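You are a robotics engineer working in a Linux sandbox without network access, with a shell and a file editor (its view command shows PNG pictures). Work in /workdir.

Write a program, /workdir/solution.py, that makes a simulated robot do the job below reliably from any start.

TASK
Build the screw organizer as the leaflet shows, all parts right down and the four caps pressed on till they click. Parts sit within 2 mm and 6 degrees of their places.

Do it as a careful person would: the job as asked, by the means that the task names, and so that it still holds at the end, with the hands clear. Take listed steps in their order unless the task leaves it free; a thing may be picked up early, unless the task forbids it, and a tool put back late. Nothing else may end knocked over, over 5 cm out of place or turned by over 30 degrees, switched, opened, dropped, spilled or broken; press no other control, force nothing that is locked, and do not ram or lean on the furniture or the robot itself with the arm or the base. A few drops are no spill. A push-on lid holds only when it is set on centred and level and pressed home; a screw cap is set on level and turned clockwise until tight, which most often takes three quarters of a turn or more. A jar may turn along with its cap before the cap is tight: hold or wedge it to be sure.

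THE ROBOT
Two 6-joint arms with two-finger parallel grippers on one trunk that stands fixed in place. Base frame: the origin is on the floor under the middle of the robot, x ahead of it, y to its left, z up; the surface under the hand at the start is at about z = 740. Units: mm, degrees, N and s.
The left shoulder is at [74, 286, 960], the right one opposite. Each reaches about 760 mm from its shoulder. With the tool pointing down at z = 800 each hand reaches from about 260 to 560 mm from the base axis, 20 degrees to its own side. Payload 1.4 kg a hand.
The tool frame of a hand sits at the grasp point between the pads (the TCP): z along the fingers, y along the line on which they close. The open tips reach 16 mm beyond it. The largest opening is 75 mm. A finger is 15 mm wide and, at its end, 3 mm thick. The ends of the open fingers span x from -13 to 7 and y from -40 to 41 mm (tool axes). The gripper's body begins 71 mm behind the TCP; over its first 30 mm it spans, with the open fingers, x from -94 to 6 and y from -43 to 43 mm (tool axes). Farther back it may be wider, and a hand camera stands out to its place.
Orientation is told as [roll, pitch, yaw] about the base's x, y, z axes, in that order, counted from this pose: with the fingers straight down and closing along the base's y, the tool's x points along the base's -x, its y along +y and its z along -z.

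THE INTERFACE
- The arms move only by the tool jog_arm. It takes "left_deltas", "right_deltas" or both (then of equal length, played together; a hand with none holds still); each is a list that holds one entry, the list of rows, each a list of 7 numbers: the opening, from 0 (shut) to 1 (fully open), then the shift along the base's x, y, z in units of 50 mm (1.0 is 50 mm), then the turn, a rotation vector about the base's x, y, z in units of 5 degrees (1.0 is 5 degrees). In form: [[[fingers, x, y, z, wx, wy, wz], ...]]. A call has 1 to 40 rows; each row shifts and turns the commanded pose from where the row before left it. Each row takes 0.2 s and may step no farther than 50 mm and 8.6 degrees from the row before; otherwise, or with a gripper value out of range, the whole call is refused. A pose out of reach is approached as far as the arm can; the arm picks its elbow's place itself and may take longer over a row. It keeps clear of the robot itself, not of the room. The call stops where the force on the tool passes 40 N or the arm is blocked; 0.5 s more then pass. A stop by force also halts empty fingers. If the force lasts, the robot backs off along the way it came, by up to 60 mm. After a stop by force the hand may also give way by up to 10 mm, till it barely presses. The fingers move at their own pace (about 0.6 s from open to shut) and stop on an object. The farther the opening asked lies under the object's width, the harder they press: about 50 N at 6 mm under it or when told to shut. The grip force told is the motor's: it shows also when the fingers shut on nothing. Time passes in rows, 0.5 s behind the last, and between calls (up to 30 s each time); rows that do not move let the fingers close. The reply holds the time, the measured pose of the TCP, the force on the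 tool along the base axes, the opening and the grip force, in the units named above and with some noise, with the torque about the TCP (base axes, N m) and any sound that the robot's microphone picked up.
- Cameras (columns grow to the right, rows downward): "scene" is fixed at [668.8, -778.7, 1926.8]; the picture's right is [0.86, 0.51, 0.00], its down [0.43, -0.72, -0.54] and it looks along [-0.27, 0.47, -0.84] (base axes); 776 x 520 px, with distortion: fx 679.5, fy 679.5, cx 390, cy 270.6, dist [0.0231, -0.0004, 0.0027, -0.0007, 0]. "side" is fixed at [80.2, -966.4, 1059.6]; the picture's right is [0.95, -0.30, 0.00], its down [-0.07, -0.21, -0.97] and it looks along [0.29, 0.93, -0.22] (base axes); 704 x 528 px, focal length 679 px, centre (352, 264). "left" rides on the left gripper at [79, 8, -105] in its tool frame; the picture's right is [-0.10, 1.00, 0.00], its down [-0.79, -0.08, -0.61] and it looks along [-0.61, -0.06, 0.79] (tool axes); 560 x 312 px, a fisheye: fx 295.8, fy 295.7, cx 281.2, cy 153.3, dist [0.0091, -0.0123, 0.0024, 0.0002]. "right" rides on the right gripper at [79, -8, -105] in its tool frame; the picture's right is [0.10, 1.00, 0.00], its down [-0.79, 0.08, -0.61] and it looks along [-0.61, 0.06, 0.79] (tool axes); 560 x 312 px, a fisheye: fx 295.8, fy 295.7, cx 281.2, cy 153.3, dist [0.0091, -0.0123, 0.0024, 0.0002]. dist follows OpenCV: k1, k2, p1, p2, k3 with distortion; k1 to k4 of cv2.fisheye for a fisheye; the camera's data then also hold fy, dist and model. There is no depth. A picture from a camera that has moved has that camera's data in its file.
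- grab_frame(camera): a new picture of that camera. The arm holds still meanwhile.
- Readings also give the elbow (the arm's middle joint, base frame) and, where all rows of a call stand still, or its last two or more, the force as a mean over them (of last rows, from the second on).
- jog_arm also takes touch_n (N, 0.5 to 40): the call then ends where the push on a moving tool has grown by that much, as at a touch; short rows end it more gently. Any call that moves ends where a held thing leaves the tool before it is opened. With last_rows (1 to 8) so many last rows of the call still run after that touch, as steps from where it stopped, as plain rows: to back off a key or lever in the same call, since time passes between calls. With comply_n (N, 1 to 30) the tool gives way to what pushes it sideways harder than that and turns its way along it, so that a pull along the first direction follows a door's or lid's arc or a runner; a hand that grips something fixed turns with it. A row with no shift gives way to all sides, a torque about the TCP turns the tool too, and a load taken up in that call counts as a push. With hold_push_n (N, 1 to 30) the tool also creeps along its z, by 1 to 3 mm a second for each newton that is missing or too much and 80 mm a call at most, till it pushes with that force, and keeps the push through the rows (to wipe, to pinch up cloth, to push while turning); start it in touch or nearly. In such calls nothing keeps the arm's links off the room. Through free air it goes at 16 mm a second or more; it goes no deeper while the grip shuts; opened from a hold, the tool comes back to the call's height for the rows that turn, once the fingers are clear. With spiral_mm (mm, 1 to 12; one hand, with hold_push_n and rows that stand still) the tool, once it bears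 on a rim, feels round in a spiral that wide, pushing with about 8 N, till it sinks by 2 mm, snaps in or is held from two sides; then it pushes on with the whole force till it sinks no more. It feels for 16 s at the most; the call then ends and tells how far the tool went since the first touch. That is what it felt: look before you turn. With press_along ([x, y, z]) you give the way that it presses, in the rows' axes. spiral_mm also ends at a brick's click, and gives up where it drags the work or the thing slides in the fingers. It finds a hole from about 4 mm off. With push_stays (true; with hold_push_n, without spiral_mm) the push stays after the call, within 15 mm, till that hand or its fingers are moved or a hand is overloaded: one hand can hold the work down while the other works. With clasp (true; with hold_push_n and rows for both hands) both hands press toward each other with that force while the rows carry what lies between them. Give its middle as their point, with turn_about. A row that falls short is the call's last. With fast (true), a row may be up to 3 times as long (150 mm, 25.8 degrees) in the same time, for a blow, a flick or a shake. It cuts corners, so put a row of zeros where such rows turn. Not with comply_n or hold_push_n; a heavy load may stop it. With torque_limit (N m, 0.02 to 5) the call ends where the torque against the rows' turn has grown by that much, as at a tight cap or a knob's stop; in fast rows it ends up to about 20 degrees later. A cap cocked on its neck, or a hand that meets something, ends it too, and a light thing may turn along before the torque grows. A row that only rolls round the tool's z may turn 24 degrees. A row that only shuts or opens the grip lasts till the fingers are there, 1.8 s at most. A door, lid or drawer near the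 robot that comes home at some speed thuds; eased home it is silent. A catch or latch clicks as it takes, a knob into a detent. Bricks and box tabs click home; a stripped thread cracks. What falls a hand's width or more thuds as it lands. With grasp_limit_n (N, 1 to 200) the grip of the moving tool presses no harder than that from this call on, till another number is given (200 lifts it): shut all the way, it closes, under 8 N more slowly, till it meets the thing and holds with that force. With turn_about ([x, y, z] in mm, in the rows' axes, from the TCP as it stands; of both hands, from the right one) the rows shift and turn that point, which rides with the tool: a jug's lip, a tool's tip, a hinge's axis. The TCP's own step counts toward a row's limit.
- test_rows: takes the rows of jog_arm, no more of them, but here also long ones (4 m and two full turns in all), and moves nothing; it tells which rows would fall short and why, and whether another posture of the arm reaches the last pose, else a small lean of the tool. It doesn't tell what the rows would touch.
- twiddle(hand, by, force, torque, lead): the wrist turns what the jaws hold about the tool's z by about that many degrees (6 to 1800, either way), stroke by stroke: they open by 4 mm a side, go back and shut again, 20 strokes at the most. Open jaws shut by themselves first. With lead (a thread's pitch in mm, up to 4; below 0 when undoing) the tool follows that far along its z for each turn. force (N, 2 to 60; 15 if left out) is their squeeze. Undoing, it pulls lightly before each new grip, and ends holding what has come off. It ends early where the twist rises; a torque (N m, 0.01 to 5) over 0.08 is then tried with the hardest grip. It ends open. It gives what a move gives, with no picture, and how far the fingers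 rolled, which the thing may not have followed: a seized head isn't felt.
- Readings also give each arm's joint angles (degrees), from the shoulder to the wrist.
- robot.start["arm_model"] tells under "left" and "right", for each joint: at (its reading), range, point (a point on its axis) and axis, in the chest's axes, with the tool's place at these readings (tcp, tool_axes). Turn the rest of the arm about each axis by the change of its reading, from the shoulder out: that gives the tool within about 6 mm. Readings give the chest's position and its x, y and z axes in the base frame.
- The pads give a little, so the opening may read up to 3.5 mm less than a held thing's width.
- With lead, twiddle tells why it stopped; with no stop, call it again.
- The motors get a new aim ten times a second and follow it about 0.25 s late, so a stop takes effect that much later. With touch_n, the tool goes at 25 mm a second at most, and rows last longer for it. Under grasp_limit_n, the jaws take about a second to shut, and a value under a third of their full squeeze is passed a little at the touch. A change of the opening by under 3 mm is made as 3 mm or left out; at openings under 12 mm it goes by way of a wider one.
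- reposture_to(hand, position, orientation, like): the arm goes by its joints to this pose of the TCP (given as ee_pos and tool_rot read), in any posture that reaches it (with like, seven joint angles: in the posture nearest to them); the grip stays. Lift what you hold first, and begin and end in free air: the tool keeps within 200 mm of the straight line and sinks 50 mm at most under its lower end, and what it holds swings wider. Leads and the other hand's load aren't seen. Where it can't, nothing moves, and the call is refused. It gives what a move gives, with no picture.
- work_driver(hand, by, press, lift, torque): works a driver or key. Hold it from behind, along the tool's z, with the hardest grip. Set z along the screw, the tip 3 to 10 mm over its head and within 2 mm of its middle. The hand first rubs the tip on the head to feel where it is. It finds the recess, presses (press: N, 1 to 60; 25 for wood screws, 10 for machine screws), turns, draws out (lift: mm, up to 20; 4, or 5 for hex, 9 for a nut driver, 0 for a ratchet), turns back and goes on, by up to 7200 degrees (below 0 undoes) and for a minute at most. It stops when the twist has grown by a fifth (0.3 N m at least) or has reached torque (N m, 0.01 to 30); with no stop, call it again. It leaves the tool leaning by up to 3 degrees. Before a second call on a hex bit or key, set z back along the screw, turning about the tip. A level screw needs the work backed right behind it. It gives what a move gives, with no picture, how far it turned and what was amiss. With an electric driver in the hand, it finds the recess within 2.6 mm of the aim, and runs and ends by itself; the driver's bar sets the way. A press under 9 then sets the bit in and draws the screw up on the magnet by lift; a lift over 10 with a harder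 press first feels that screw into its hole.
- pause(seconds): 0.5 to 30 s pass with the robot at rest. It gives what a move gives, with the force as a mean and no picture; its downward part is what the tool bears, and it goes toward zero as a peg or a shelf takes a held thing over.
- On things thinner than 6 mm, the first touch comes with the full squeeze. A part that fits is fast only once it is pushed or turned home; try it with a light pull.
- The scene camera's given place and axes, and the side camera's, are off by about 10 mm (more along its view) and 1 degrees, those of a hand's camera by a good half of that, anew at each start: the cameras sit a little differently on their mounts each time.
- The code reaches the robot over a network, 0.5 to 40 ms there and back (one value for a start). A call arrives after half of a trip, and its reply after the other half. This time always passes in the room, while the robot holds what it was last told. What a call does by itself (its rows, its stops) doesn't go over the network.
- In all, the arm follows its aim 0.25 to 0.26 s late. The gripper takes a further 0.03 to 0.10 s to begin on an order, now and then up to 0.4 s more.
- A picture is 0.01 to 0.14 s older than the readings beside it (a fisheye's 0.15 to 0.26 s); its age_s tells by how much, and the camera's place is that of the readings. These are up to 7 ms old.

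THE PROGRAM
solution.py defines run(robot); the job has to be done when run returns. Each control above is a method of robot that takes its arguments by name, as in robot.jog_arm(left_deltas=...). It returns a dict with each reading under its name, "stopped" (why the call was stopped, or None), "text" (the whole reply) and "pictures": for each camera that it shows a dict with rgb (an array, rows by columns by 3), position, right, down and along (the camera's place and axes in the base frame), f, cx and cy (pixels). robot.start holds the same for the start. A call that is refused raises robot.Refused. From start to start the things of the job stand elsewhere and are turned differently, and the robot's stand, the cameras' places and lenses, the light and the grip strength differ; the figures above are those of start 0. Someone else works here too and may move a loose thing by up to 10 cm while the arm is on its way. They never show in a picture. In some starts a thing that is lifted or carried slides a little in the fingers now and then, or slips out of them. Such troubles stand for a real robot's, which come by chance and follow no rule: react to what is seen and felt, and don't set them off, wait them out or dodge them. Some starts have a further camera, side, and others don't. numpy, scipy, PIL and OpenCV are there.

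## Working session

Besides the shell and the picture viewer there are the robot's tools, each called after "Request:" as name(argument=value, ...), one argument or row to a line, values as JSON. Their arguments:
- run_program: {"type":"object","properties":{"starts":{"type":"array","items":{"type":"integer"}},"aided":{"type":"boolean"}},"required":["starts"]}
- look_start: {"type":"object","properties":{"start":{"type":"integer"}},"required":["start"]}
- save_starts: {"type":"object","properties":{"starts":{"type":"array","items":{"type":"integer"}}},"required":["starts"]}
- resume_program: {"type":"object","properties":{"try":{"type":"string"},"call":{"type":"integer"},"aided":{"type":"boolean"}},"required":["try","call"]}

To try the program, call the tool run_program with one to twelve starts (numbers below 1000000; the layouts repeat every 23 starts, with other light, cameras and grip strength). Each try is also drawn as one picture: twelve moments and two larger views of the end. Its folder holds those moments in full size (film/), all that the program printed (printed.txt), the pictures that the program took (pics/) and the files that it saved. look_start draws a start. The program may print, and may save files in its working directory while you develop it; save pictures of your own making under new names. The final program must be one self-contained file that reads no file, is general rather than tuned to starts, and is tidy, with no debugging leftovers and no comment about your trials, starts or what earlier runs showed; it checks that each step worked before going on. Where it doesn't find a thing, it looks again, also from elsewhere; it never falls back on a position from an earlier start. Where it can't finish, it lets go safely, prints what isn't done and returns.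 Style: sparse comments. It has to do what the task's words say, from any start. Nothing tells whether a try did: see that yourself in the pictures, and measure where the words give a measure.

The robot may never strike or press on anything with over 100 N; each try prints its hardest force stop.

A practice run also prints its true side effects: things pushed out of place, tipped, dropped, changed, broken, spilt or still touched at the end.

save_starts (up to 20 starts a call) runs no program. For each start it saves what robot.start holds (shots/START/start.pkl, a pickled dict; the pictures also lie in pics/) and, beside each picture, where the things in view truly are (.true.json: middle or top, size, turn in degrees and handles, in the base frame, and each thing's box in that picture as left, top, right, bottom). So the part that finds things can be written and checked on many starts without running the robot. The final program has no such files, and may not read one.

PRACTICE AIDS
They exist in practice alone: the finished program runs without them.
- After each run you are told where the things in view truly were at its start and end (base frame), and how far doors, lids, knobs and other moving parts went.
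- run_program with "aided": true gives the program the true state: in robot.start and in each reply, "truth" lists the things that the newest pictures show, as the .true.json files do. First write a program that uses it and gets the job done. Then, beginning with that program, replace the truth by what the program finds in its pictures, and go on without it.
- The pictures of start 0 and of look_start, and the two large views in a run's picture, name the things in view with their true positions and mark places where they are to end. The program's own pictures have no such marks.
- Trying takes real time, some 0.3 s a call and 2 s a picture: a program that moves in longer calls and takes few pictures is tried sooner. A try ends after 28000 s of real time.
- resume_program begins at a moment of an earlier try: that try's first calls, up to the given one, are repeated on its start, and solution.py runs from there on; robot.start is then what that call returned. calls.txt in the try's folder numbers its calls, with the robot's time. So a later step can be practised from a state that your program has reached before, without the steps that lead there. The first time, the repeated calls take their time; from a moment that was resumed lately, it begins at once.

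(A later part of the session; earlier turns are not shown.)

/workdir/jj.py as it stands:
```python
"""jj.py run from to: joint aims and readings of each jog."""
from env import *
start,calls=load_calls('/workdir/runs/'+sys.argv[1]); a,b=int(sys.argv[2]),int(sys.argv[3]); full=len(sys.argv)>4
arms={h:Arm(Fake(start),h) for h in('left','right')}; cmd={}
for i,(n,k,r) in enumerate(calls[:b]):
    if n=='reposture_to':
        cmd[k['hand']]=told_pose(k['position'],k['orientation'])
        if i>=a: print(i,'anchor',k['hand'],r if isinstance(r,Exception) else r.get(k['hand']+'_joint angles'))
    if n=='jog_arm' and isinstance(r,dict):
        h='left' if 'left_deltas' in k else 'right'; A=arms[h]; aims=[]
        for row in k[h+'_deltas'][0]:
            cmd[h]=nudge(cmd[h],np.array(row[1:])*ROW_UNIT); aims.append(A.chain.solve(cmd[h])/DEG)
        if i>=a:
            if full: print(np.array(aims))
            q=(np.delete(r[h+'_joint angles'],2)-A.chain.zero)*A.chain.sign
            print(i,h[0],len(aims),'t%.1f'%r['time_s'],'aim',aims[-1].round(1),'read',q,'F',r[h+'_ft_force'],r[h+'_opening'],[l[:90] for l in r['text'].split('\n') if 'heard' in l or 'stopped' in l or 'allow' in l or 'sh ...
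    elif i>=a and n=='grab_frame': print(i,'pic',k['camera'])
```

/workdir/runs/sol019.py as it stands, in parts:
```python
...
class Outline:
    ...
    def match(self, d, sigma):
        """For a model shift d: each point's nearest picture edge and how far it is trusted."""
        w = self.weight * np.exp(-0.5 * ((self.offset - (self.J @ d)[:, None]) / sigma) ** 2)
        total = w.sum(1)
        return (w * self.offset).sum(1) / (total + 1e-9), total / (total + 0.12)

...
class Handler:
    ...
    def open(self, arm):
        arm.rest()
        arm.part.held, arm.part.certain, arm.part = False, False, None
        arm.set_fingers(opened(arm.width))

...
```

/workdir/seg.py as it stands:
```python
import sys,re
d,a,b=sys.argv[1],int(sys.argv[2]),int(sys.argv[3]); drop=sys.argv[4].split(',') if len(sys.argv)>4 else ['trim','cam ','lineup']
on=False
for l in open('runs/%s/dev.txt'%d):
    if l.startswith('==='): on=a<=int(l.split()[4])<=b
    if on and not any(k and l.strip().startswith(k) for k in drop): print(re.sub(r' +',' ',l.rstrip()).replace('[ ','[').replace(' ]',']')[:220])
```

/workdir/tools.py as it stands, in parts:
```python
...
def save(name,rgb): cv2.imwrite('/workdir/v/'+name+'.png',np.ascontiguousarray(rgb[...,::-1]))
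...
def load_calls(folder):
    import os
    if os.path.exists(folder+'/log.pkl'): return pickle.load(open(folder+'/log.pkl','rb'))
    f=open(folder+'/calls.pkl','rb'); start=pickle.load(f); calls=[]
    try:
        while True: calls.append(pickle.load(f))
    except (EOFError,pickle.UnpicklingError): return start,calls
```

```bash
cd /workdir; python seg.py 019_start94 436 436 "cam " | cut -c1-230 | head -48
```

```text
=== step 5 call 436 t 535.3 real 2181 cpu 145
kit [-0.06 -0.02 0. -0. 0. -0.03] q 0.79 n 1105
holds long divider -4.5 [('right', [1.0, -0.0, 34.0], [0.17, 0.0, -0.99])]
 travel right [0.14 -0.01 0.33 0.3 -0.1 0.01] [0. -0.08 -0.11 -0.07 0.08 0.05] [0.05 -0.03 -0.11 -0.04 0.08 -0.03]
 watcher [0.53 0.59 0.63 0.79] 40 own 1.27
 travel left [-0.02 -0.51 0.46 0.28 0.18 0.31] [-0.04 -0.05 0.01 0.01 -0.03 -0.05] [0.04 -0.07 0.03 0. 0.11 -0.15]
 regrip [0.29 -0.01 0.12 -0.14 0.14 0.24] q 0.64 n 227 grip [1.37 -0.32 13.75 0.67 -5.01 -0.09]
 bundle [0.64] [3.07 -0.14 13.41 0.73 -4.96 -0.12]
 lineup [-10.14 22.39 -8.69 19.86 6. 4.62 -0.55 0.7 -0.06]
 line right [-6.75 -2.33 -1.31]
 trim [-6.5 21.35 -5.04 18.81 0.05 -1.34 -0.55 1. -0.06] [-0. -0. -0. -1.44 0.8 -0.27]
 trim [-6.45 22.77 -5.01 20.3 -0.15 -1.51 -0.55 1.09 -0.06] [-0. -0.24 -0. -1.51 0.91 -0.24]
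 trim [-8.32 21.73 -7.31 19.61 2.21 1.25 -0.38 0.68 -0.07] [-0. 0.39 -0. -1.62 0.66 -0.22]
 trim [-7.59 20.82 -6.18 18.16 0.44 -0.91 -0.54 0.84 -0.07] [-0. -0. -0. -1.49 0.66 -0.24]
 trim [-7.73 20.79 -6.29 18.06 0.44 -0.93 -0.55 0.84 -0.08] [-0. -0. -0. -1.49 0.65 -0.25]
 trim [-7.71 20.76 -6.27 18. 0.42 -0.96 -0.55 0.84 -0.08] [-0. -0. -0. -1.48 0.64 -0.25]
 bundle [0.68] [3.06 0.03 13.62 0.98 -4.77 -0.13]
 lineup [-7.44 22.78 -5.43 20.02 0.18 -1.63 -0.72 0.77 -0.02]
 line right [-7.89 -2.6 -2.75]
 trim [-6.97 23.53 -4.98 20.5 -0.47 -2.25 -0.71 1.04 -0.04] [-0. -0.37 -0. -1.56 0.91 -0.26]
 trim [-6.15 23.7 -4.34 20.9 -0.44 -2.05 -0.65 1.06 -0.04] [-0. -0.35 -0. -1.53 0.99 -0.27]
 trim [-6.21 23.64 -4.4 20.76 -0.39 -2.01 -0.64 1.06 -0.05] [-0. -0.33 -0. -1.52 0.98 -0.28]
 trim [-6. 22.65 -4.25 19.75 -0.19 -1.75 -0.62 0.99 -0.06] [-0. -0.28 -0. -1.46 0.92 -0.29]
 trim [-5.93 22.39 -4.2 19.43 -0.19 -1.73 -0.62 0.98 -0.06] [-0. -0.27 -0. -1.44 0.91 -0.3]
 trim [-7.71 22.75 -5.78 19.38 0.85 -0.87 -0.69 0.92 -0.08] [-0. -0. -0. -1.55 0.76 -0.34]
 bundle [0.69] [2.99 0.06 13.57 0.88 -4.79 -0.15]
 lineup [-5.25 22.28 -3.51 20.15 -0.17 -1.72 -0.62 0.99 0.]
 line right [-7.53 -1.92 -0.33]
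 trim [-6.11 23.12 -4.63 21.23 0.5 -0.81 -0.52 0.88 -0.] [-0. -0. -0. -1.54 0.98 -0.23]
 trim [-6.02 22.27 -4.58 20.31 0.54 -0.74 -0.51 0.83 -0.01] [-0. -0. -0. -1.49 0.93 -0.23]
 trim [-6.38 22.37 -4.89 20.24 0.57 -0.76 -0.53 0.83 -0.02] [-0. -0. -0. -1.51 0.9 -0.24]
 trim [-6.66 22.5 -5.14 20.24 0.59 -0.77 -0.54 0.83 -0.03] [-0. -0. -0. -1.53 0.87 -0.24]
 trim [-6.63 22.2 -5.13 19.9 0.64 -0.69 -0.53 0.81 -0.03] [-0. -0. -0. -1.51 0.85 -0.24]
 trim [-5.89 21.22 -4.48 18.98 0.07 -1.18 -0.5 0.78 -0.04] [-0. -0. -0. -1.41 0.85 -0.25]
 bundle [0.68] [2.95 0.04 13.55 0.9 -4.77 -0.15]
 lineup [-5.04 21.61 -3.71 20.03 0.1 -1.08 -0.47 0.78 0.01]
 line right [-7.03 -1.54 -1.87]
 trim [-5.43 21.85 -3.4 19.23 -0. -1.83 -0.73 1.05 -0.01] [-0. -0.28 -0. -1.38 0.94 -0.28]
 trim [-4.79 22.41 -2.89 19.97 -0.08 -1.78 -0.68 1.1 -0.01] [-0. -0.28 -0. -1.38 1.04 -0.29]
 trim [-4.94 22.4 -3.02 19.86 -0.07 -1.79 -0.69 1.1 -0.01] [-0. -0.28 -0. -1.38 1.02 -0.29]
 trim [-5.25 21.92 -3.28 19.19 -0.05 -1.82 -0.71 1.07 -0.02] [-0. -0.28 -0. -1.37 0.95 -0.3]
 trim [-7.04 21.24 -5.07 18.29 1.16 -0.62 -0.71 0.87 -0.04] [-0. -0. -0. -1.44 0.74 -0.3]
 trim [-7.01 21.21 -5.05 18.23 1.15 -0.61 -0.7 0.87 -0.04] [-0. -0. -0. -1.44 0.74 -0.31]
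 bundle [0.63] [2.96 0.05 13.42 0.6 -4.93 -0.06]
 lineup [-5.42 22.11 -3.89 20.15 1.09 -0.29 -0.55 1.08 -0.]
 line right [-7.11 -1.95 -1.36]
 trim [-5.23 21.57 -3.98 19.88 -0.11 -1.23 -0.45 0.96 -0.01] [-0. -0. -0. -1.41 0.95 -0.22]
 trim [-5.19 21.25 -3.95 19.48 -0.12 -1.23 -0.44 0.94 -0.02] [-0. -0. -0. -1.39 0.93 -0.23]
```

```bash
cd /workdir; cat strip.py | head -30; python jj.py 019_start94 436 462 | cut -c1-150; python strip.py 019_start94 436 462 2 q
```

```text
"""strip.py run from to [cols]: the pictures taken between two calls, with moves listed."""
from env import *
start,calls=load_calls('/workdir/runs/'+sys.argv[1]); a,b=int(sys.argv[2]),int(sys.argv[3]); ims=[]
for i in range(a,min(b,len(calls))):
    n,k,r=calls[i]
    if n=='grab_frame':
        im=cv2.imdecode(r['pictures'][k['camera']]['rgb'],1); im=cv2.resize(im,(560,312)); cv2.putText(im,'%d %s'%(i,k['camera']),(4,14),0,.5,(255,255,0),1); ims.append(im)
    elif n=='jog_arm' and isinstance(r,dict) and len(sys.argv)<6:
        h='left' if 'left_deltas' in k else 'right'
        print(i,h[0],len(k[h+'_deltas'][0]),'t',r['time_s'],r[h+'_ee_pos'],r[h+'_tool_rot'],'F',r[h+'_ft_force'],r[h+'_opening'],[l for l in r['text'].split('\n') if 'heard' in l or 'stopped' in l] or '')
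c=int(sys.argv[4]) if len(sys.argv)>4 else 2
ims+=[0*ims[0]]*(-len(ims)%c); save('a',np.vstack([np.hstack(ims[i:i+c]) for i in range(0,len(ims),c)]))
436 pic scene
437 r 5 t540.2 aim [ 42.5  55.8  50.8  66.3 -10.9 -45.3] read [ 42.7  56.2  51.4  66.7 -11.  -45.3] F [1.3, 1.9, -0.2] 4.8 ["right joints allow a turn
438 l 18 t545.5 aim [ -2.9  22.2 110.   43.   46.7  -6.5] read [ -2.9  22.  110.6  43.3  46.7  -6.2] F [-1.2, -0.4, 0.5] 0.0 ["left joints allow a tur
439 pic right
440 pic left
441 r 7 t547.8 aim [ 42.4  55.5  54.   62.7 -11.  -45.6] read [ 42.6  56.2  54.1  64.3 -11.3 -45.3] F [5.3, 4.9, 0.6] 4.8 ["right joints allow a turn 
442 r 6 t549.5 aim [ 42.6  55.9  53.8  62.7 -10.3 -45.6] read [ 42.8  56.2  54.2  64.3 -11.2 -45.3] F [4.8, 3.9, 0.2] 4.8 ["right joints allow a turn 
443 r 6 t551.2 aim [ 42.8  55.6  53.9  62.6 -10.2 -45.5] read [ 42.9  55.3  54.5  64.1 -11.  -45.3] F [-0.1, -0.3, 0.2] 4.8 ["right joints allow a tur
444 r 6 t552.9 aim [ 42.9  55.5  54.2  62.2 -10.2 -45.5] read [ 42.9  55.9  54.5  64.  -11.  -45.3] F [1.9, 2.2, 0.0] 4.8 ["right joints allow a turn 
445 r 6 t554.6 aim [ 43.   55.6  54.3  62.1 -10.1 -45.5] read [ 42.9  55.9  54.5  64.  -11.  -45.3] F [2.0, 2.7, 0.3] 4.8 ["right joints allow a turn 
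446 r 6 t556.4 aim [ 42.9  55.6  54.2  62.1 -10.1 -45.5] read [ 42.9  55.9  54.5  64.  -11.  -45.3] F [-2.6, -1.0, -1.0] 4.8 ["right joints allow a tu
447 r 6 t558.1 aim [ 42.9  55.6  54.2  62.  -10.  -45.5] read [ 42.9  55.9  54.5  63.9 -11.  -45.3] F [-1.2, -0.2, -0.1] 4.8 ["right joints allow a tu
448 pic right
449 pic left
450 r 7 t560.3 aim [ 42.2  55.7  53.5  62.8 -11.  -45.7] read [ 42.5  56.4  54.1  64.3 -11.5 -45.4] F [-5.9, -2.8, -1.5] 4.8 ["right joints allow a tu
451 r 6 t562.0 aim [ 42.5  55.5  53.7  62.6 -10.4 -45.6] read [ 42.6  56.3  54.   64.3 -11.4 -45.3] F [0.7, 0.5, -0.6] 4.8 ["right joints allow a turn
452 r 6 t563.8 aim [ 42.6  55.5  53.7  62.6 -10.3 -45.6] read [ 42.6  56.3  54.   64.3 -11.4 -45.3] F [0.5, 1.2, -1.2] 4.8 ["right joints allow a turn
453 r 6 t565.5 aim [ 42.6  55.5  53.7  62.5 -10.3 -45.6] read [ 42.6  56.3  53.9  64.3 -11.4 -45.3] F [3.5, 3.5, 0.7] 4.8 ["right joints allow a turn 
454 r 6 t567.2 aim [ 42.6  55.6  53.6  62.5 -10.2 -45.6] read [ 42.6  56.2  53.9  64.3 -11.4 -45.3] F [-1.8, -0.3, -0.6] 4.8 ["right joints allow a tu
455 r 6 t568.9 aim [ 42.6  55.6  53.6  62.5 -10.2 -45.6] read [ 42.7  56.2  53.4  64.7 -11.3 -45.3] F [2.7, 2.5, 0.0] 4.8 ["right joints allow a turn 
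456 r 6 t570.6 aim [ 42.6  55.9  53.2  62.8 -10.2 -45.7] read [ 42.7  56.2  54.   64.2 -11.2 -45.3] F [0.0, 0.9, -0.7] 4.8 ["right joints allow a turn
457 pic right
458 pic left
459 r 7 t572.8 aim [ 42.2  55.5  53.8  62.6 -10.9 -45.7] read [ 42.6  55.8  54.5  64.  -11.3 -45.3] F [-6.6, -3.9, -3.3] 4.8 ["right joints allow a tu
460 r 6 t574.6 aim [ 42.6  55.4  54.2  62.3 -10.2 -45.5] read [ 42.6  55.8  54.5  63.9 -11.2 -45.3] F [2.2, 2.9, 1.2] 4.8 ["right joints allow a turn 
461 r 6 t576.3 aim [ 42.6  55.4  54.2  62.2 -10.2 -45.6] read [ 42.7  55.7  54.4  63.9 -11.2 -45.3] F [-2.8, -0.5, -0.5] 4.8 ["right joints allow a tu
```

View /workdir/v/a.png

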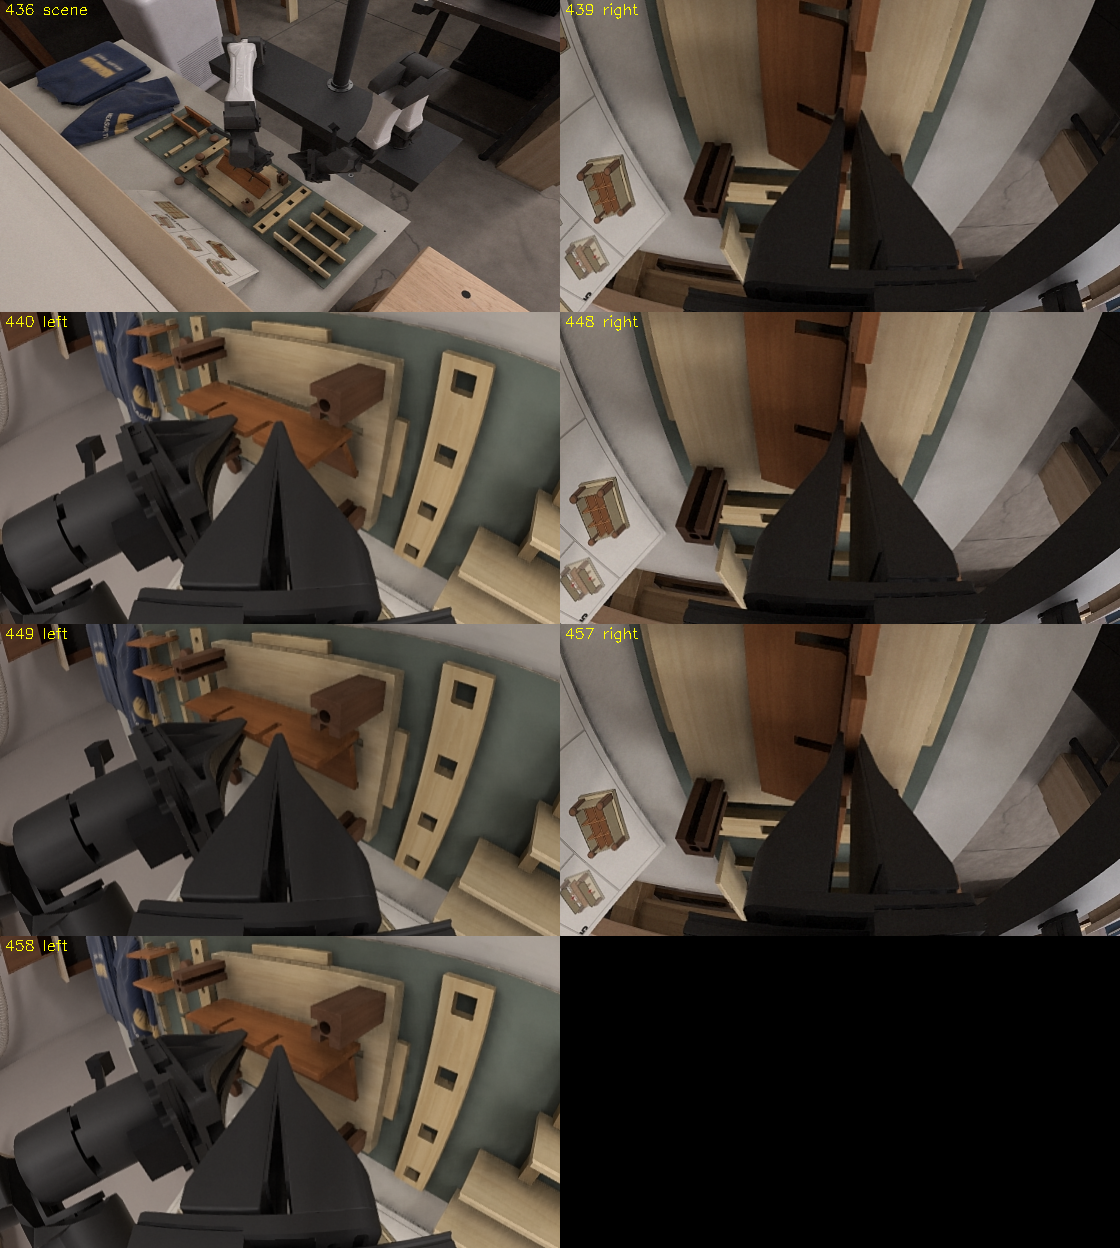

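```bash
cd /workdir; cat > pics.py <<'E'
"""pics.py run cols n1 n2 ...: the pictures of those calls (first picture at or after each)."""
from env import *
start,calls=load_calls('/workdir/runs/'+sys.argv[1]); c=int(sys.argv[2]); ims=[]
for a in sys.argv[3:]:
    i=int(a)
    while calls[i][0]!='grab_frame': i+=1
    n,k,r=calls[i]; im=cv2.imdecode(r['pictures'][k['camera']]['rgb'],1); im=cv2.resize(im,(560,312)); cv2.putText(im,'%d %s'%(i,k['camera']),(4,14),0,.5,(255,255,0),1); ims.append(im)
ims+=[0*ims[0]]*(-len(ims)%c); save('a',np.vstack([np.hstack(ims[i:i+c]) for i in range(0,len(ims),c)]))
E
python jj.py 019_start94 336 436 | grep pic | tr '\n' ' '; python pics.py 019_start94 3 340 341 360 361 380 381 387 388 434
```

```text
340 pic right 341 pic left 342 pic scene 344 pic right 347 pic right 355 pic right 359 pic right 360 pic left 368 pic right 369 pic left 377 pic right 378 pic left 381 pic scene 382 pic scene 385 pic right 386 pic left 393 pic right 394 pic left 401 pic right 402 pic left 404 pic right 405 pic left 412 pic right 413 pic left 420 pic right 421 pic left 423 pic right 424 pic left 426 pic right 427 pic left 431 pic right 432 pic left 435 pic scene 
```

View /workdir/v/a.png

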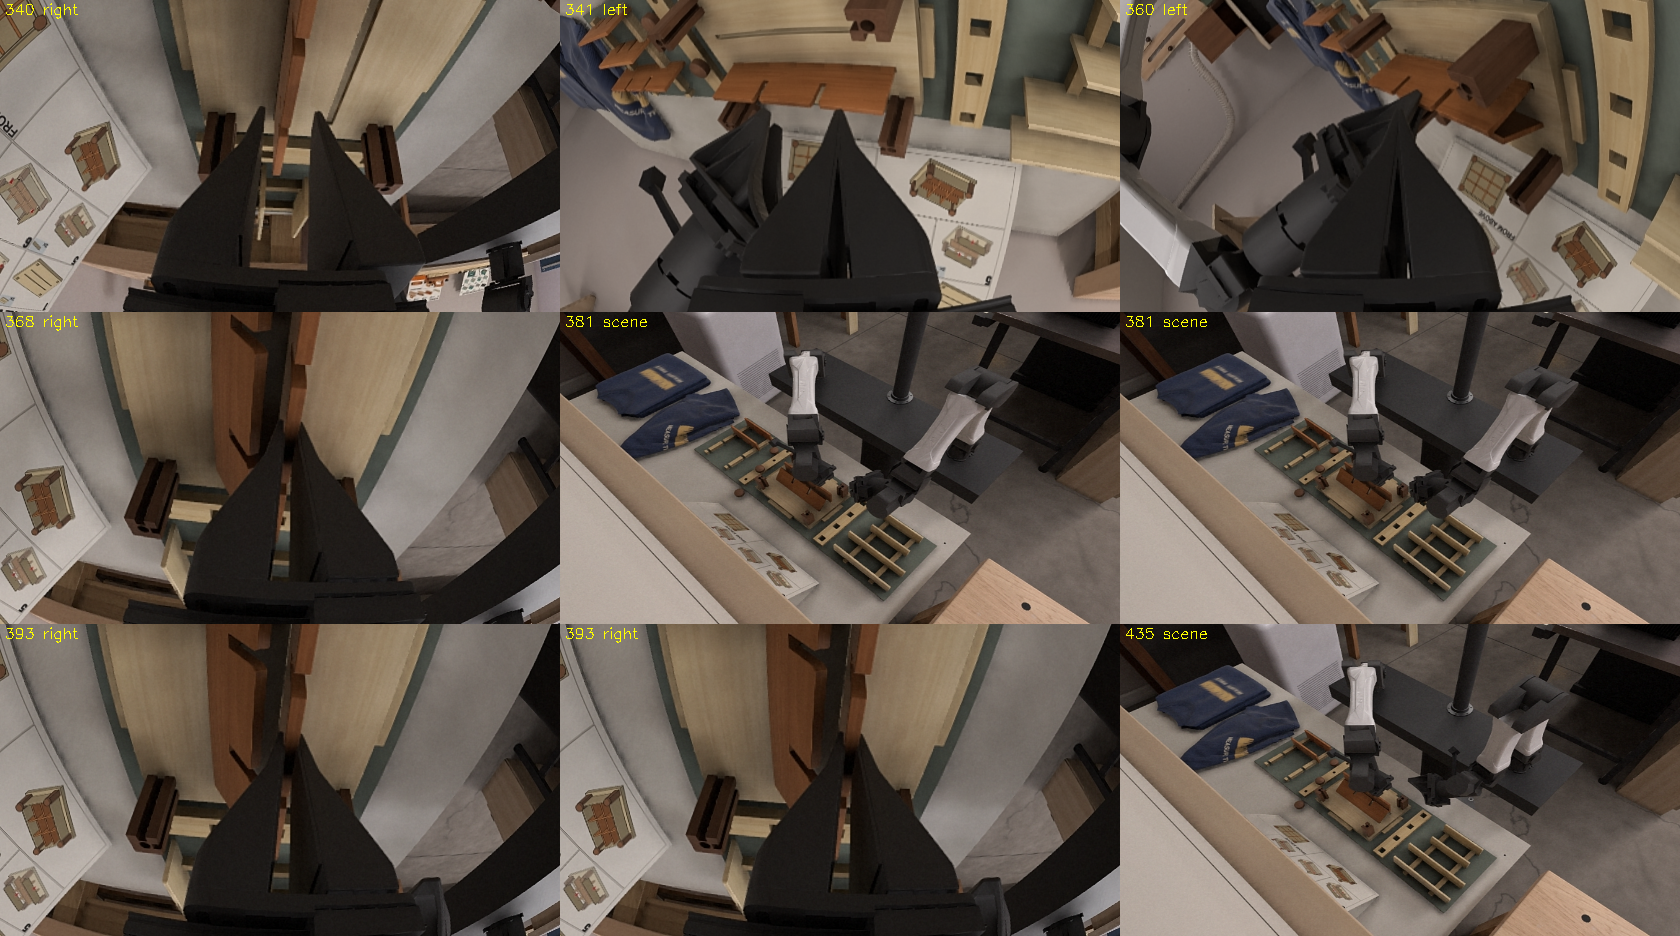

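```bash
cd /workdir; python seg.py 019_start92 130 330 "cam ,travel,bundle,regrip,sight" | cut -c1-200 | grep -v "^kit\|^costs" | head -120
```

```text
=== step 2 call 169 t 232.4 real 1071 cpu 76
holds corner post 0.9 [('left', [0.0, -3.0, 14.0], [0.0, 0.38, -0.92])]
 line left [1.31 -1.63 2.16]
 line left [1.31 -0.76 1.74]
 line left [0.95 -1.28 3.48]
 trim [0.95 -1.28 3.48 -0.2 -0.27 -0.02] [-0. 0.39 -0. -0. -0.23 -0.]
 trim [0.35 -0.08 1.31 0.12 -0.12 0.1] [-0. -0. -0. -0. -0. -0.06]
 closed 23.7 24.0 [0.45 0. 0.83 0. -0.05 0.]
 line left [-1.71 0.62 -0.12]
holds corner post -4.7 [('left', [-0.0, -3.0, 16.0], [0.0, 0.38, -0.93])]
 watcher [0.51 0.54 0.55 0.57] 40 own 0.76
 lineup [-17.4 -16.79 -18.29 -17.13 -17.24 -16.22 -18.13 -16.57 5.37 5.53 5.31 5.47 0.32 -0.86 0.31]
 line left [0.29 -0.97 1.45]
 trim [2.8 0.26 2.72 0.22 2.71 0.22 2.64 0.18 0.71 0.72 0.74 0.75 -0.16 -0.1 0.02] [-0. -0. -0. -0. -0. 0.62]
 lineup [-1.64 4.92 -0.46 4.91 -1.69 3.71 -0.5 3.7 0.39 0.39 0.4 0.4 -0.07 0.01 -0.81]
 trim [-1.64 4.92 -0.46 4.91 -1.69 3.71 -0.5 3.7 0.39 0.39 0.4 0.4 -0.07 0.01 -0.81] [-0. -0. -0. -0. 0.35 0.55]
 trim [-1.4 1.42 0.55 1.46 -1.45 -0.45 0.49 -0.42 0.36 0.33 0.37 0.34 -0.04 0.16 -1.27] [-0. -0. -0. -0. -0. -0.16]
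 trim [-0.44 1.18 1.38 1.22 -0.52 -0.59 1.31 -0.55 0.38 0.35 0.4 0.37 -0.09 0.17 -1.19] [-0. -0. -0. -0. -0. 0.04]
 trim [-0.55 1.52 1.4 1.55 -0.62 -0.38 1.33 -0.35 0.46 0.43 0.47 0.44 -0.07 0.16 -1.28] [-0. -0. -0. -0. -0. 0.03]
 trim [-0.52 1.38 1.44 1.41 -0.59 -0.53 1.37 -0.49 0.46 0.43 0.47 0.44 -0.07 0.16 -1.28] [-0. -0. -0. -0. -0. 0.04]
 trim [-1.33 1.35 0.8 1.38 -1.39 -0.7 0.74 -0.68 0.46 0.43 0.47 0.44 -0.03 0.16 -1.4] [-0. -0. -0. -0. -0. -0.13]
 lineup [0.14 1.61 1.89 1.63 -0.03 -0.19 1.72 -0.17 0.32 0.3 0.37 0.34 -0.26 0.12 -1.16]
 trim [0.14 1.61 1.89 1.63 -0.03 -0.19 1.72 -0.17 0.32 0.3 0.37 0.34 -0.26 0.12 -1.16] [-0. -0. -0. -0. -0. 0.16]
 trim [-0.93 1.6 1.05 1.62 -1.08 -0.4 0.91 -0.38 0.33 0.31 0.37 0.34 -0.21 0.12 -1.31] [-0. -0. -0. -0. -0. -0.06]
 trim [-0.92 1.01 1.04 1.03 -1.07 -0.96 0.89 -0.94 0.28 0.26 0.32 0.3 -0.21 0.14 -1.29] [-0. -0. -0. -0. -0. -0.06]
 trim [-0.13 0.8 1.68 0.83 -0.3 -1.05 1.52 -1.02 0.29 0.26 0.33 0.31 -0.24 0.14 -1.19] [-0. -0. -0. -0. -0. 0.11]
 trim [-0.64 0.75 1.29 0.77 -0.79 -1.19 1.14 -1.17 0.29 0.27 0.33 0.31 -0.22 0.14 -1.27] [-0. -0. -0. -0. -0. 0.]
 trim [-0.63 0.65 1.31 0.68 -0.77 -1.3 1.16 -1.27 0.3 0.27 0.34 0.31 -0.21 0.14 -1.27] [-0. -0. -0. -0. -0. 0.01]
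 lineup [-1.55 1.56 0.18 1.56 -1.63 -0.17 0.1 -0.16 0.32 0.3 0.34 0.32 -0.1 0.08 -1.15]
 trim [-1.55 1.56 0.18 1.56 -1.63 -0.17 0.1 -0.16 0.32 0.3 0.34 0.32 -0.1 0.08 -1.15] [-0. -0. -0. -0. -0. -0.22]
 trim [-0.46 1.29 1.07 1.31 -0.56 -0.25 0.97 -0.24 0.32 0.3 0.35 0.33 -0.15 0.08 -1.02] [-0. -0. -0. -0. -0. 0.01]
 trim [-0.57 1.19 0.99 1.2 -0.67 -0.39 0.89 -0.38 0.32 0.31 0.35 0.33 -0.14 0.09 -1.04] [-0. -0. -0. -0. -0. -0.01]
 trim [-0.29 1.04 1.23 1.06 -0.39 -0.49 1.13 -0.48 0.33 0.31 0.35 0.34 -0.16 0.09 -1.01] [-0. -0. -0. -0. -0. 0.05]
 trim [-0.64 0.99 0.96 1. -0.74 -0.62 0.86 -0.61 0.33 0.31 0.35 0.34 -0.14 0.09 -1.06] [-0. -0. -0. -0. -0. -0.02]
 trim [-0.62 0.9 0.98 0.91 -0.72 -0.71 0.88 -0.7 0.33 0.32 0.36 0.34 -0.14 0.09 -1.06] [-0. -0. -0. -0. -0. -0.02]
 lineup [0.15 1.28 1.68 1.28 -0.01 -0.32 1.52 -0.31 0.35 0.34 0.4 0.39 -0.26 0.07 -1.02]
 trim [0.15 1.28 1.68 1.28 -0.01 -0.32 1.52 -0.31 0.35 0.34 0.4 0.39 -0.26 0.07 -1.02] [-0. -0. -0. -0. -0. 0.14]
 trim [-0.47 1.29 1.2 1.29 -0.62 -0.44 1.06 -0.44 0.36 0.34 0.4 0.38 -0.22 0.07 -1.12] [-0. -0. -0. -0. -0. 0.02]
 trim [-0.42 1.24 1.27 1.24 -0.56 -0.5 1.13 -0.5 0.36 0.35 0.4 0.39 -0.22 0.06 -1.13] [-0. -0. -0. -0. -0. 0.03]
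 trim [-0.43 1.12 1.27 1.12 -0.57 -0.63 1.13 -0.63 0.36 0.35 0.4 0.39 -0.22 0.07 -1.13] [-0. -0. -0. -0. -0. 0.03]
 trim [-1.03 1.09 0.79 1.08 -1.16 -0.77 0.66 -0.77 0.36 0.35 0.4 0.38 -0.18 0.07 -1.22] [-0. -0. -0. -0. -0. -0.1]
 trim [-1.04 1. 0.79 0.99 -1.16 -0.87 0.66 -0.87 0.36 0.35 0.4 0.39 -0.18 0.07 -1.22] [-0. -0. -0. -0. -0. -0.1]
 DIP corner post 0 0 felt 3.8 seen 3.0 [-0.05 -0.09 -2.98] [0. 0.]
 PRESS 4 felt 1.0 seen 0.2 [-0.52 0.78 7.83] False
 line left [-0.89 1.36 -0.08]
 LOCATE home [0.37 -0.37 -0.24 0.07 -0.05 -0.56] q 0.83 n 218 s 183 free [0.45 -0.42 -0.29 -0.04 -0.16 -0.73] q 0.82 n 218 s 184
 FINAL [0.37 -0.37 -0.24 0.07 -0.05 -0.56]
=== step 3 call 234 t 297.2 real 1332 cpu 84
holds corner post 1.1 [('right', [0.0, -4.0, 14.0], [0.0, 0.5, -0.87])]
 line right [0.35 1.89 -0.58]
 line right [-1.54 -0.26 -1.14]
 trim [-1.54 -0.26 -1.14 0.05 0.02 -0.] [-0. -0. -0. -0.24 0.32 -0.]
 closed 23.7 24.0 [0.35 0. -0.93 0. 0.23 0.]
 line right [0.05 1.27 -0.26]
holds corner post -4.6 [('right', [-0.0, -3.0, 14.0], [0.0, 0.5, -0.87])]
 watcher [0.54 0.56 0.57 0.59] 40 own 0.72
 lineup [-49.71 -7.15 -49.25 -7.11 -48.99 -7.21 -48.54 -7.17 5.73 5.67 5.6 5.54 -0.32 0.75 -0.1]
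 line right [-0.15 -0.67 -0.03]
 trim [0.35 -3.11 0.42 -3.1 0.2 -3.12 0.27 -3.11 -0.02 -0.04 0. -0.01 -0.09 -0.16 0.01] [-0. -0. -0. -0. -0.2 -0.]
 trim [0.24 -2.86 0.3 -2.85 0.09 -2.86 0.15 -2.85 -0.02 -0.03 0.01 -0. -0.08 -0.16 0.01] [-0. -0. -0. -0. -0.18 -0.]
 trim [-0.6 -1.14 -0.63 -1.13 -0.74 -1.11 -0.77 -1.11 0. 0. 0.03 0.03 -0.01 -0.14 0.03] [-0. -0. -0. -0. -0. -0.14]
 lineup [-0.06 -2.78 0.69 -2.71 -0.46 -2.95 0.29 -2.89 -0.04 -0.15 0.03 -0.08 -0.6 -0.39 -0.1]
 trim [-0.06 -2.78 0.69 -2.71 -0.46 -2.95 0.29 -2.89 -0.04 -0.15 0.03 -0.08 -0.6 -0.39 -0.1] [-0. -0. -0. -0. -0.19 -0.16]
 lineup [0.09 -0.66 0.69 -0.59 -0.24 -0.66 0.36 -0.59 0.01 -0.11 0.06 -0.05 -0.61 -0.32 0.01]
 DIP corner post 0 0 felt 4.5 seen 4.5 [0.03 0.03 -4.51] [0. 0.]
 PRESS 4 felt 0.0 seen -0.0 [0.1 0.2 7.91] False
 line right [-1.77 0.14 -1.5]
 LOCATE home [0.2 0.15 -0.27 -0.24 -0.11 0.11] q 0.84 n 212 s 178 free [0.23 0.12 -0.32 -0.34 -0.17 0.11] q 0.84 n 212 s 178
 FINAL [0.2 0.15 -0.27 -0.24 -0.11 0.11]
=== step 4 call 271 t 348.0 real 1528 cpu 89
holds cap 4.0 [('right', [0.0, 0.0, 14.0], [0.0, 0.0, -1.0])]
 line right [-0.11 1.04 -1.22]
 line right [1.29 0.97 0.26]
 trim [1.29 0.97 0.26 0.45 -0.43 -0.05] [-0. -0. -0. 0.37 -0. -0.]
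 closed 27.8 30.0 [-0.39 0. 0.57 0. 0.14 0.]
 line right [-0.03 -0.38 -0.68]
holds cap -4.3 [('right', [1.0, -0.0, 14.0], [-0.01, 0.0, -1.0])]
 watcher [0.42 0.47 0.5] 27 own 0.66
 lineup [-31.76 -4.57 5.97 0.37 -0.15 0.19]
 line right [1.38 -0.3 0.92]
 trim [2.54 -0.67 0.46 0.13 -0.28 -0.] [-0. 0.36 -0. -0. -0. 0.23]
 trim [2.55 0.16 -0.79 0.11 0.1 -0.25] [-0. -0.28 -0. 0.19 -0. -0.]
 trim [1.95 0.1 -0.19 0.12 -0.05 -0.25] [-0. -0. -0. -0. -0. -0.08]
 trim [2.04 0.6 -0.18 0.12 -0.05 -0.22] [-0. -0. -0. -0. -0. -0.25]
 trim [2.13 0.6 -0.18 0.12 -0.06 -0.21] [-0. -0. -0. -0. -0. -0.25]
 trim [2.2 0.88 -0.18 0.11 -0.06 -0.16] [-0. -0. -0. -0. -0. -0.34]
 lineup [-0.69 0.77 0.2 -0.01 0.15 -0.22]
 DIP cap 0 0 felt 4.8 seen 5.3 [-1.55 0.09 -5.3] [0. 0.]
 PRESS 4 felt 0.0 seen 0.2 [-0.25 0.04 7.28] False
 line right [-0.38 -0.57 -1.5]
 LOCATE home [-0.52 -0.05 -0.14 -0.42 0.65 -0.73] q 0.84 n 146 s 84 free [-0.52 -0.07 -0.18 -0.92 1.3 -1.42] q 0.84 n 138 s 82
=== step 4 call 308 t 402.5 real 1678 cpu 98
holds long divider 0.5 [('right', [0.0, 0.0, 20.0], [0.13, 0.0, -0.99])]
 line right [0.36 -1.12 0.28]
 line right [-0.82 0.84 -1.01]
 trim [-0.82 0.84 -1.01 -0.22 0.04 -0.06] [-0. -0. -0. -0.23 -0. -0.]
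 trim [0.05 0.37 -1.13 -0.32 -0.16 -0.07] [-0. -0. -0. -0. -0. -0.05]
 trim [0.05 -0. -1.18 -0.35 -0.19 -0.1] [-0. -0. -0. -0. -0. -0.06]
 trim [-0.13 -0.15 -1.27 -0.36 -0.17 -0.08] [-0. -0. -0. -0. -0.12 -0.]
 closed 5.2 6.0 [0.17 0. -1.31 0. 0.37 0.]
 line right [-0.41 -0.02 -1.18]
holds long divider -4.7 [('right', [1.0, -0.0, 19.0], [0.14, 0.0, -0.99])]
 watcher [0.47 0.55 0.61 0.64] 40 own 0.99
 lineup [5.56 17.98 5.95 15.47 5.68 5.22 -0.18 0.45 -0.13]
 line right [-0.25 0.18 0.46]
 trim [0.27 2.06 0.2 -0.04 0.19 0.27 0.03 -0.01 -0.18] [-0. -0. -0. -0. -0. -0.29]
 trim [-0.39 1.15 -0.43 0.44 0.11 0.16 0.02 -0. -0.06] [-0. -0. -0. -0. -0. -0.14]
 lineup [-3.8 -4.07 -5.12 -1.3 -0.34 1.08 0.57 -0.01 -0.01]
 trim [-3.8 -4.07 -5.12 -1.3 -0.34 1.08 0.57 -0.01 -0.01] [-0. -0. -0. -0. -0.54 0.47]
 trim [-0.17 0.44 -2.21 0.85 -0.76 1.36 0.85 0.2 -0.31] [-0. -0. -0. -0. -0. -0.03]
 trim [-0.14 0.52 -2.18 0.94 -0.76 1.36 0.85 0.21 -0.31] [-0. -0. -0. -0. -0. -0.04]
 trim [-0.2 0.71 -2.22 1.1 -0.75 1.36 0.84 0.21 -0.31] [-0. -0. -0. -0. -0. -0.06]
 trim [-0.25 0.88 -2.26 1.25 -0.74 1.36 0.84 0.22 -0.31] [-0. -0. -0. -0. -0. -0.07]
 trim [-0.29 0.55 -2.29 1.53 -0.73 1.36 0.84 0.22 -0.26] [-0. 0.17 -0. -0. -0. -0.]
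 lineup [-0.54 1.3 -2.27 0.48 -1.03 0.77 0.72 0.41 -0.35]
 trim [-0.54 1.3 -2.27 0.48 -1.03 0.77 0.72 0.41 -0.35] [-0. -0. -0. -0. -0. -0.17]
 trim [-0.7 0.42 -2.39 1.26 -1.04 0.73 0.71 0.4 -0.21] [-0. -0. -0. -0. -0. -0.01]
 trim [-0.71 0.56 -2.39 1.41 -1.01 0.74 0.7 0.41 -0.21] [-0. -0. -0. -0. -0. -0.02]
 trim [-0.76 0.07 -2.44 1.69 -1. 0.76 0.7 0.4 -0.15] [-0. -0. -0. -0. -0. 0.06]
 trim [-1.09 0.12 -2.74 1.49 -1.05 0.68 0.69 0.42 -0.17] [-0. -0. -0. -0. -0.1 -0.]
```

```bash
cd /workdir; cat > t89.py <<'E'
import re,glob,numpy as np,collections
Q=collections.defaultdict(list)
for d in sorted(glob.glob('runs/01[79]*/dev.txt')):
    kind=None; first=True
    for l in open(d):
        m=re.match(r'holds (\D+) [-\d]',l)
        if m: kind=m.group(1); first=True
        m=re.match(r'\s+bundle \[([^\]]*)\]',l)
        if m:
            q=[float(x) for x in m.group(1).split()]
            if len(q)>1: Q[kind].append((min(q[1:]),d))
for k,v in Q.items():
    a=np.array([x[0] for x in v]); print(k,len(a),np.percentile(a,[0,1,3,10,25,50]).round(2),collections.Counter(x[1][5:17] for x in v if x[0]<.3))
E
python t89.py; grep -h LOCATE runs/019*/dev.txt | awk '{print}' | wc -l; grep -B12 -A12 "LOCATE.*q 0.36" runs/019_start104/dev.txt | cut -c1-220 | grep -v "cam \|trim"
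```

```text
cross divider 155 [0.42 0.45 0.54 0.57 0.65 0.7 ] Counter()
long wall 277 [0.   0.03 0.08 0.23 0.6  0.67] Counter({'019_start99/': 42, '019_start102': 6, '019_start111': 1})
short wall 96 [0.42 0.45 0.46 0.58 0.64 0.72] Counter()
cap 38 [0.59 0.6  0.61 0.65 0.71 0.8 ] Counter()
106
 DIP long divider 0 0 felt 1.4 seen 0.2 [ 0.13  1.05 -0.2 ] [0. 0.]
   bundle [0.72] [-0.94  0.29 -0.03  0.35  0.22 -0.52]
 DIP long divider 0 0 felt 4.2 seen 3.9 [ 0.44 -0.02 -3.86] [0. 0.]
   bundle [0.73] [-0.95  0.27 -0.39  0.4   0.31 -0.57]
 PRESS 4 felt -1.4 seen -0.2 [3.36 2.24 7.3 ] False
    line right [1.59 0.6  6.9 ]
 LOCATE home [-0.22  0.42  0.02  0.01 -0.52  0.35] q 0.36 n 299 s -4 free [-0.54  0.73  0.92 -0.19 -4.33  0.04] q 0.59 n 301 s 67
    travel right [ 0.1  -0.19  0.16  0.36 -0.21 -0.07] [-0.   -0.12  0.13 -0.12  0.07  0.13] [ 0.08 -0.07 -0.1  -0.14  0.03  0.01]
    travel left [ 0.06 -0.03 -0.37  0.07  0.26  0.07] [ 0.05 -0.02  0.03 -0.06  0.01 -0.  ] [ 0.12 -0.01  0.12  0.11  0.03  0.13]
    line left [-0.05  0.64  0.37]
 BEAR 4.0 [-11.91   6.95 -19.36] [-0.29  0.16  1.95] False
    line left [ 1.76 -0.15  5.01]
 LOCATE home [ 0.03 -2.51 -0.26  0.34  0.13  0.07] q 0.11 n 271 s -129 free [12.77  0.44 -2.86 -0.07 30.08  0.06] q 0.82 n 269 s 164
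TROUBLE the long divider is not in its place
kit [ 0.01 -0.11  0.    0.    0.   -0.02] q 0.72 n 1048
    travel right [ 0.07 -0.   -0.08  0.05  0.35 -0.34] [-0.01 -0.12  0.14 -0.13  0.04  0.17] [ 0.07 -0.07 -0.1  -0.14  0.06  0.04]
```

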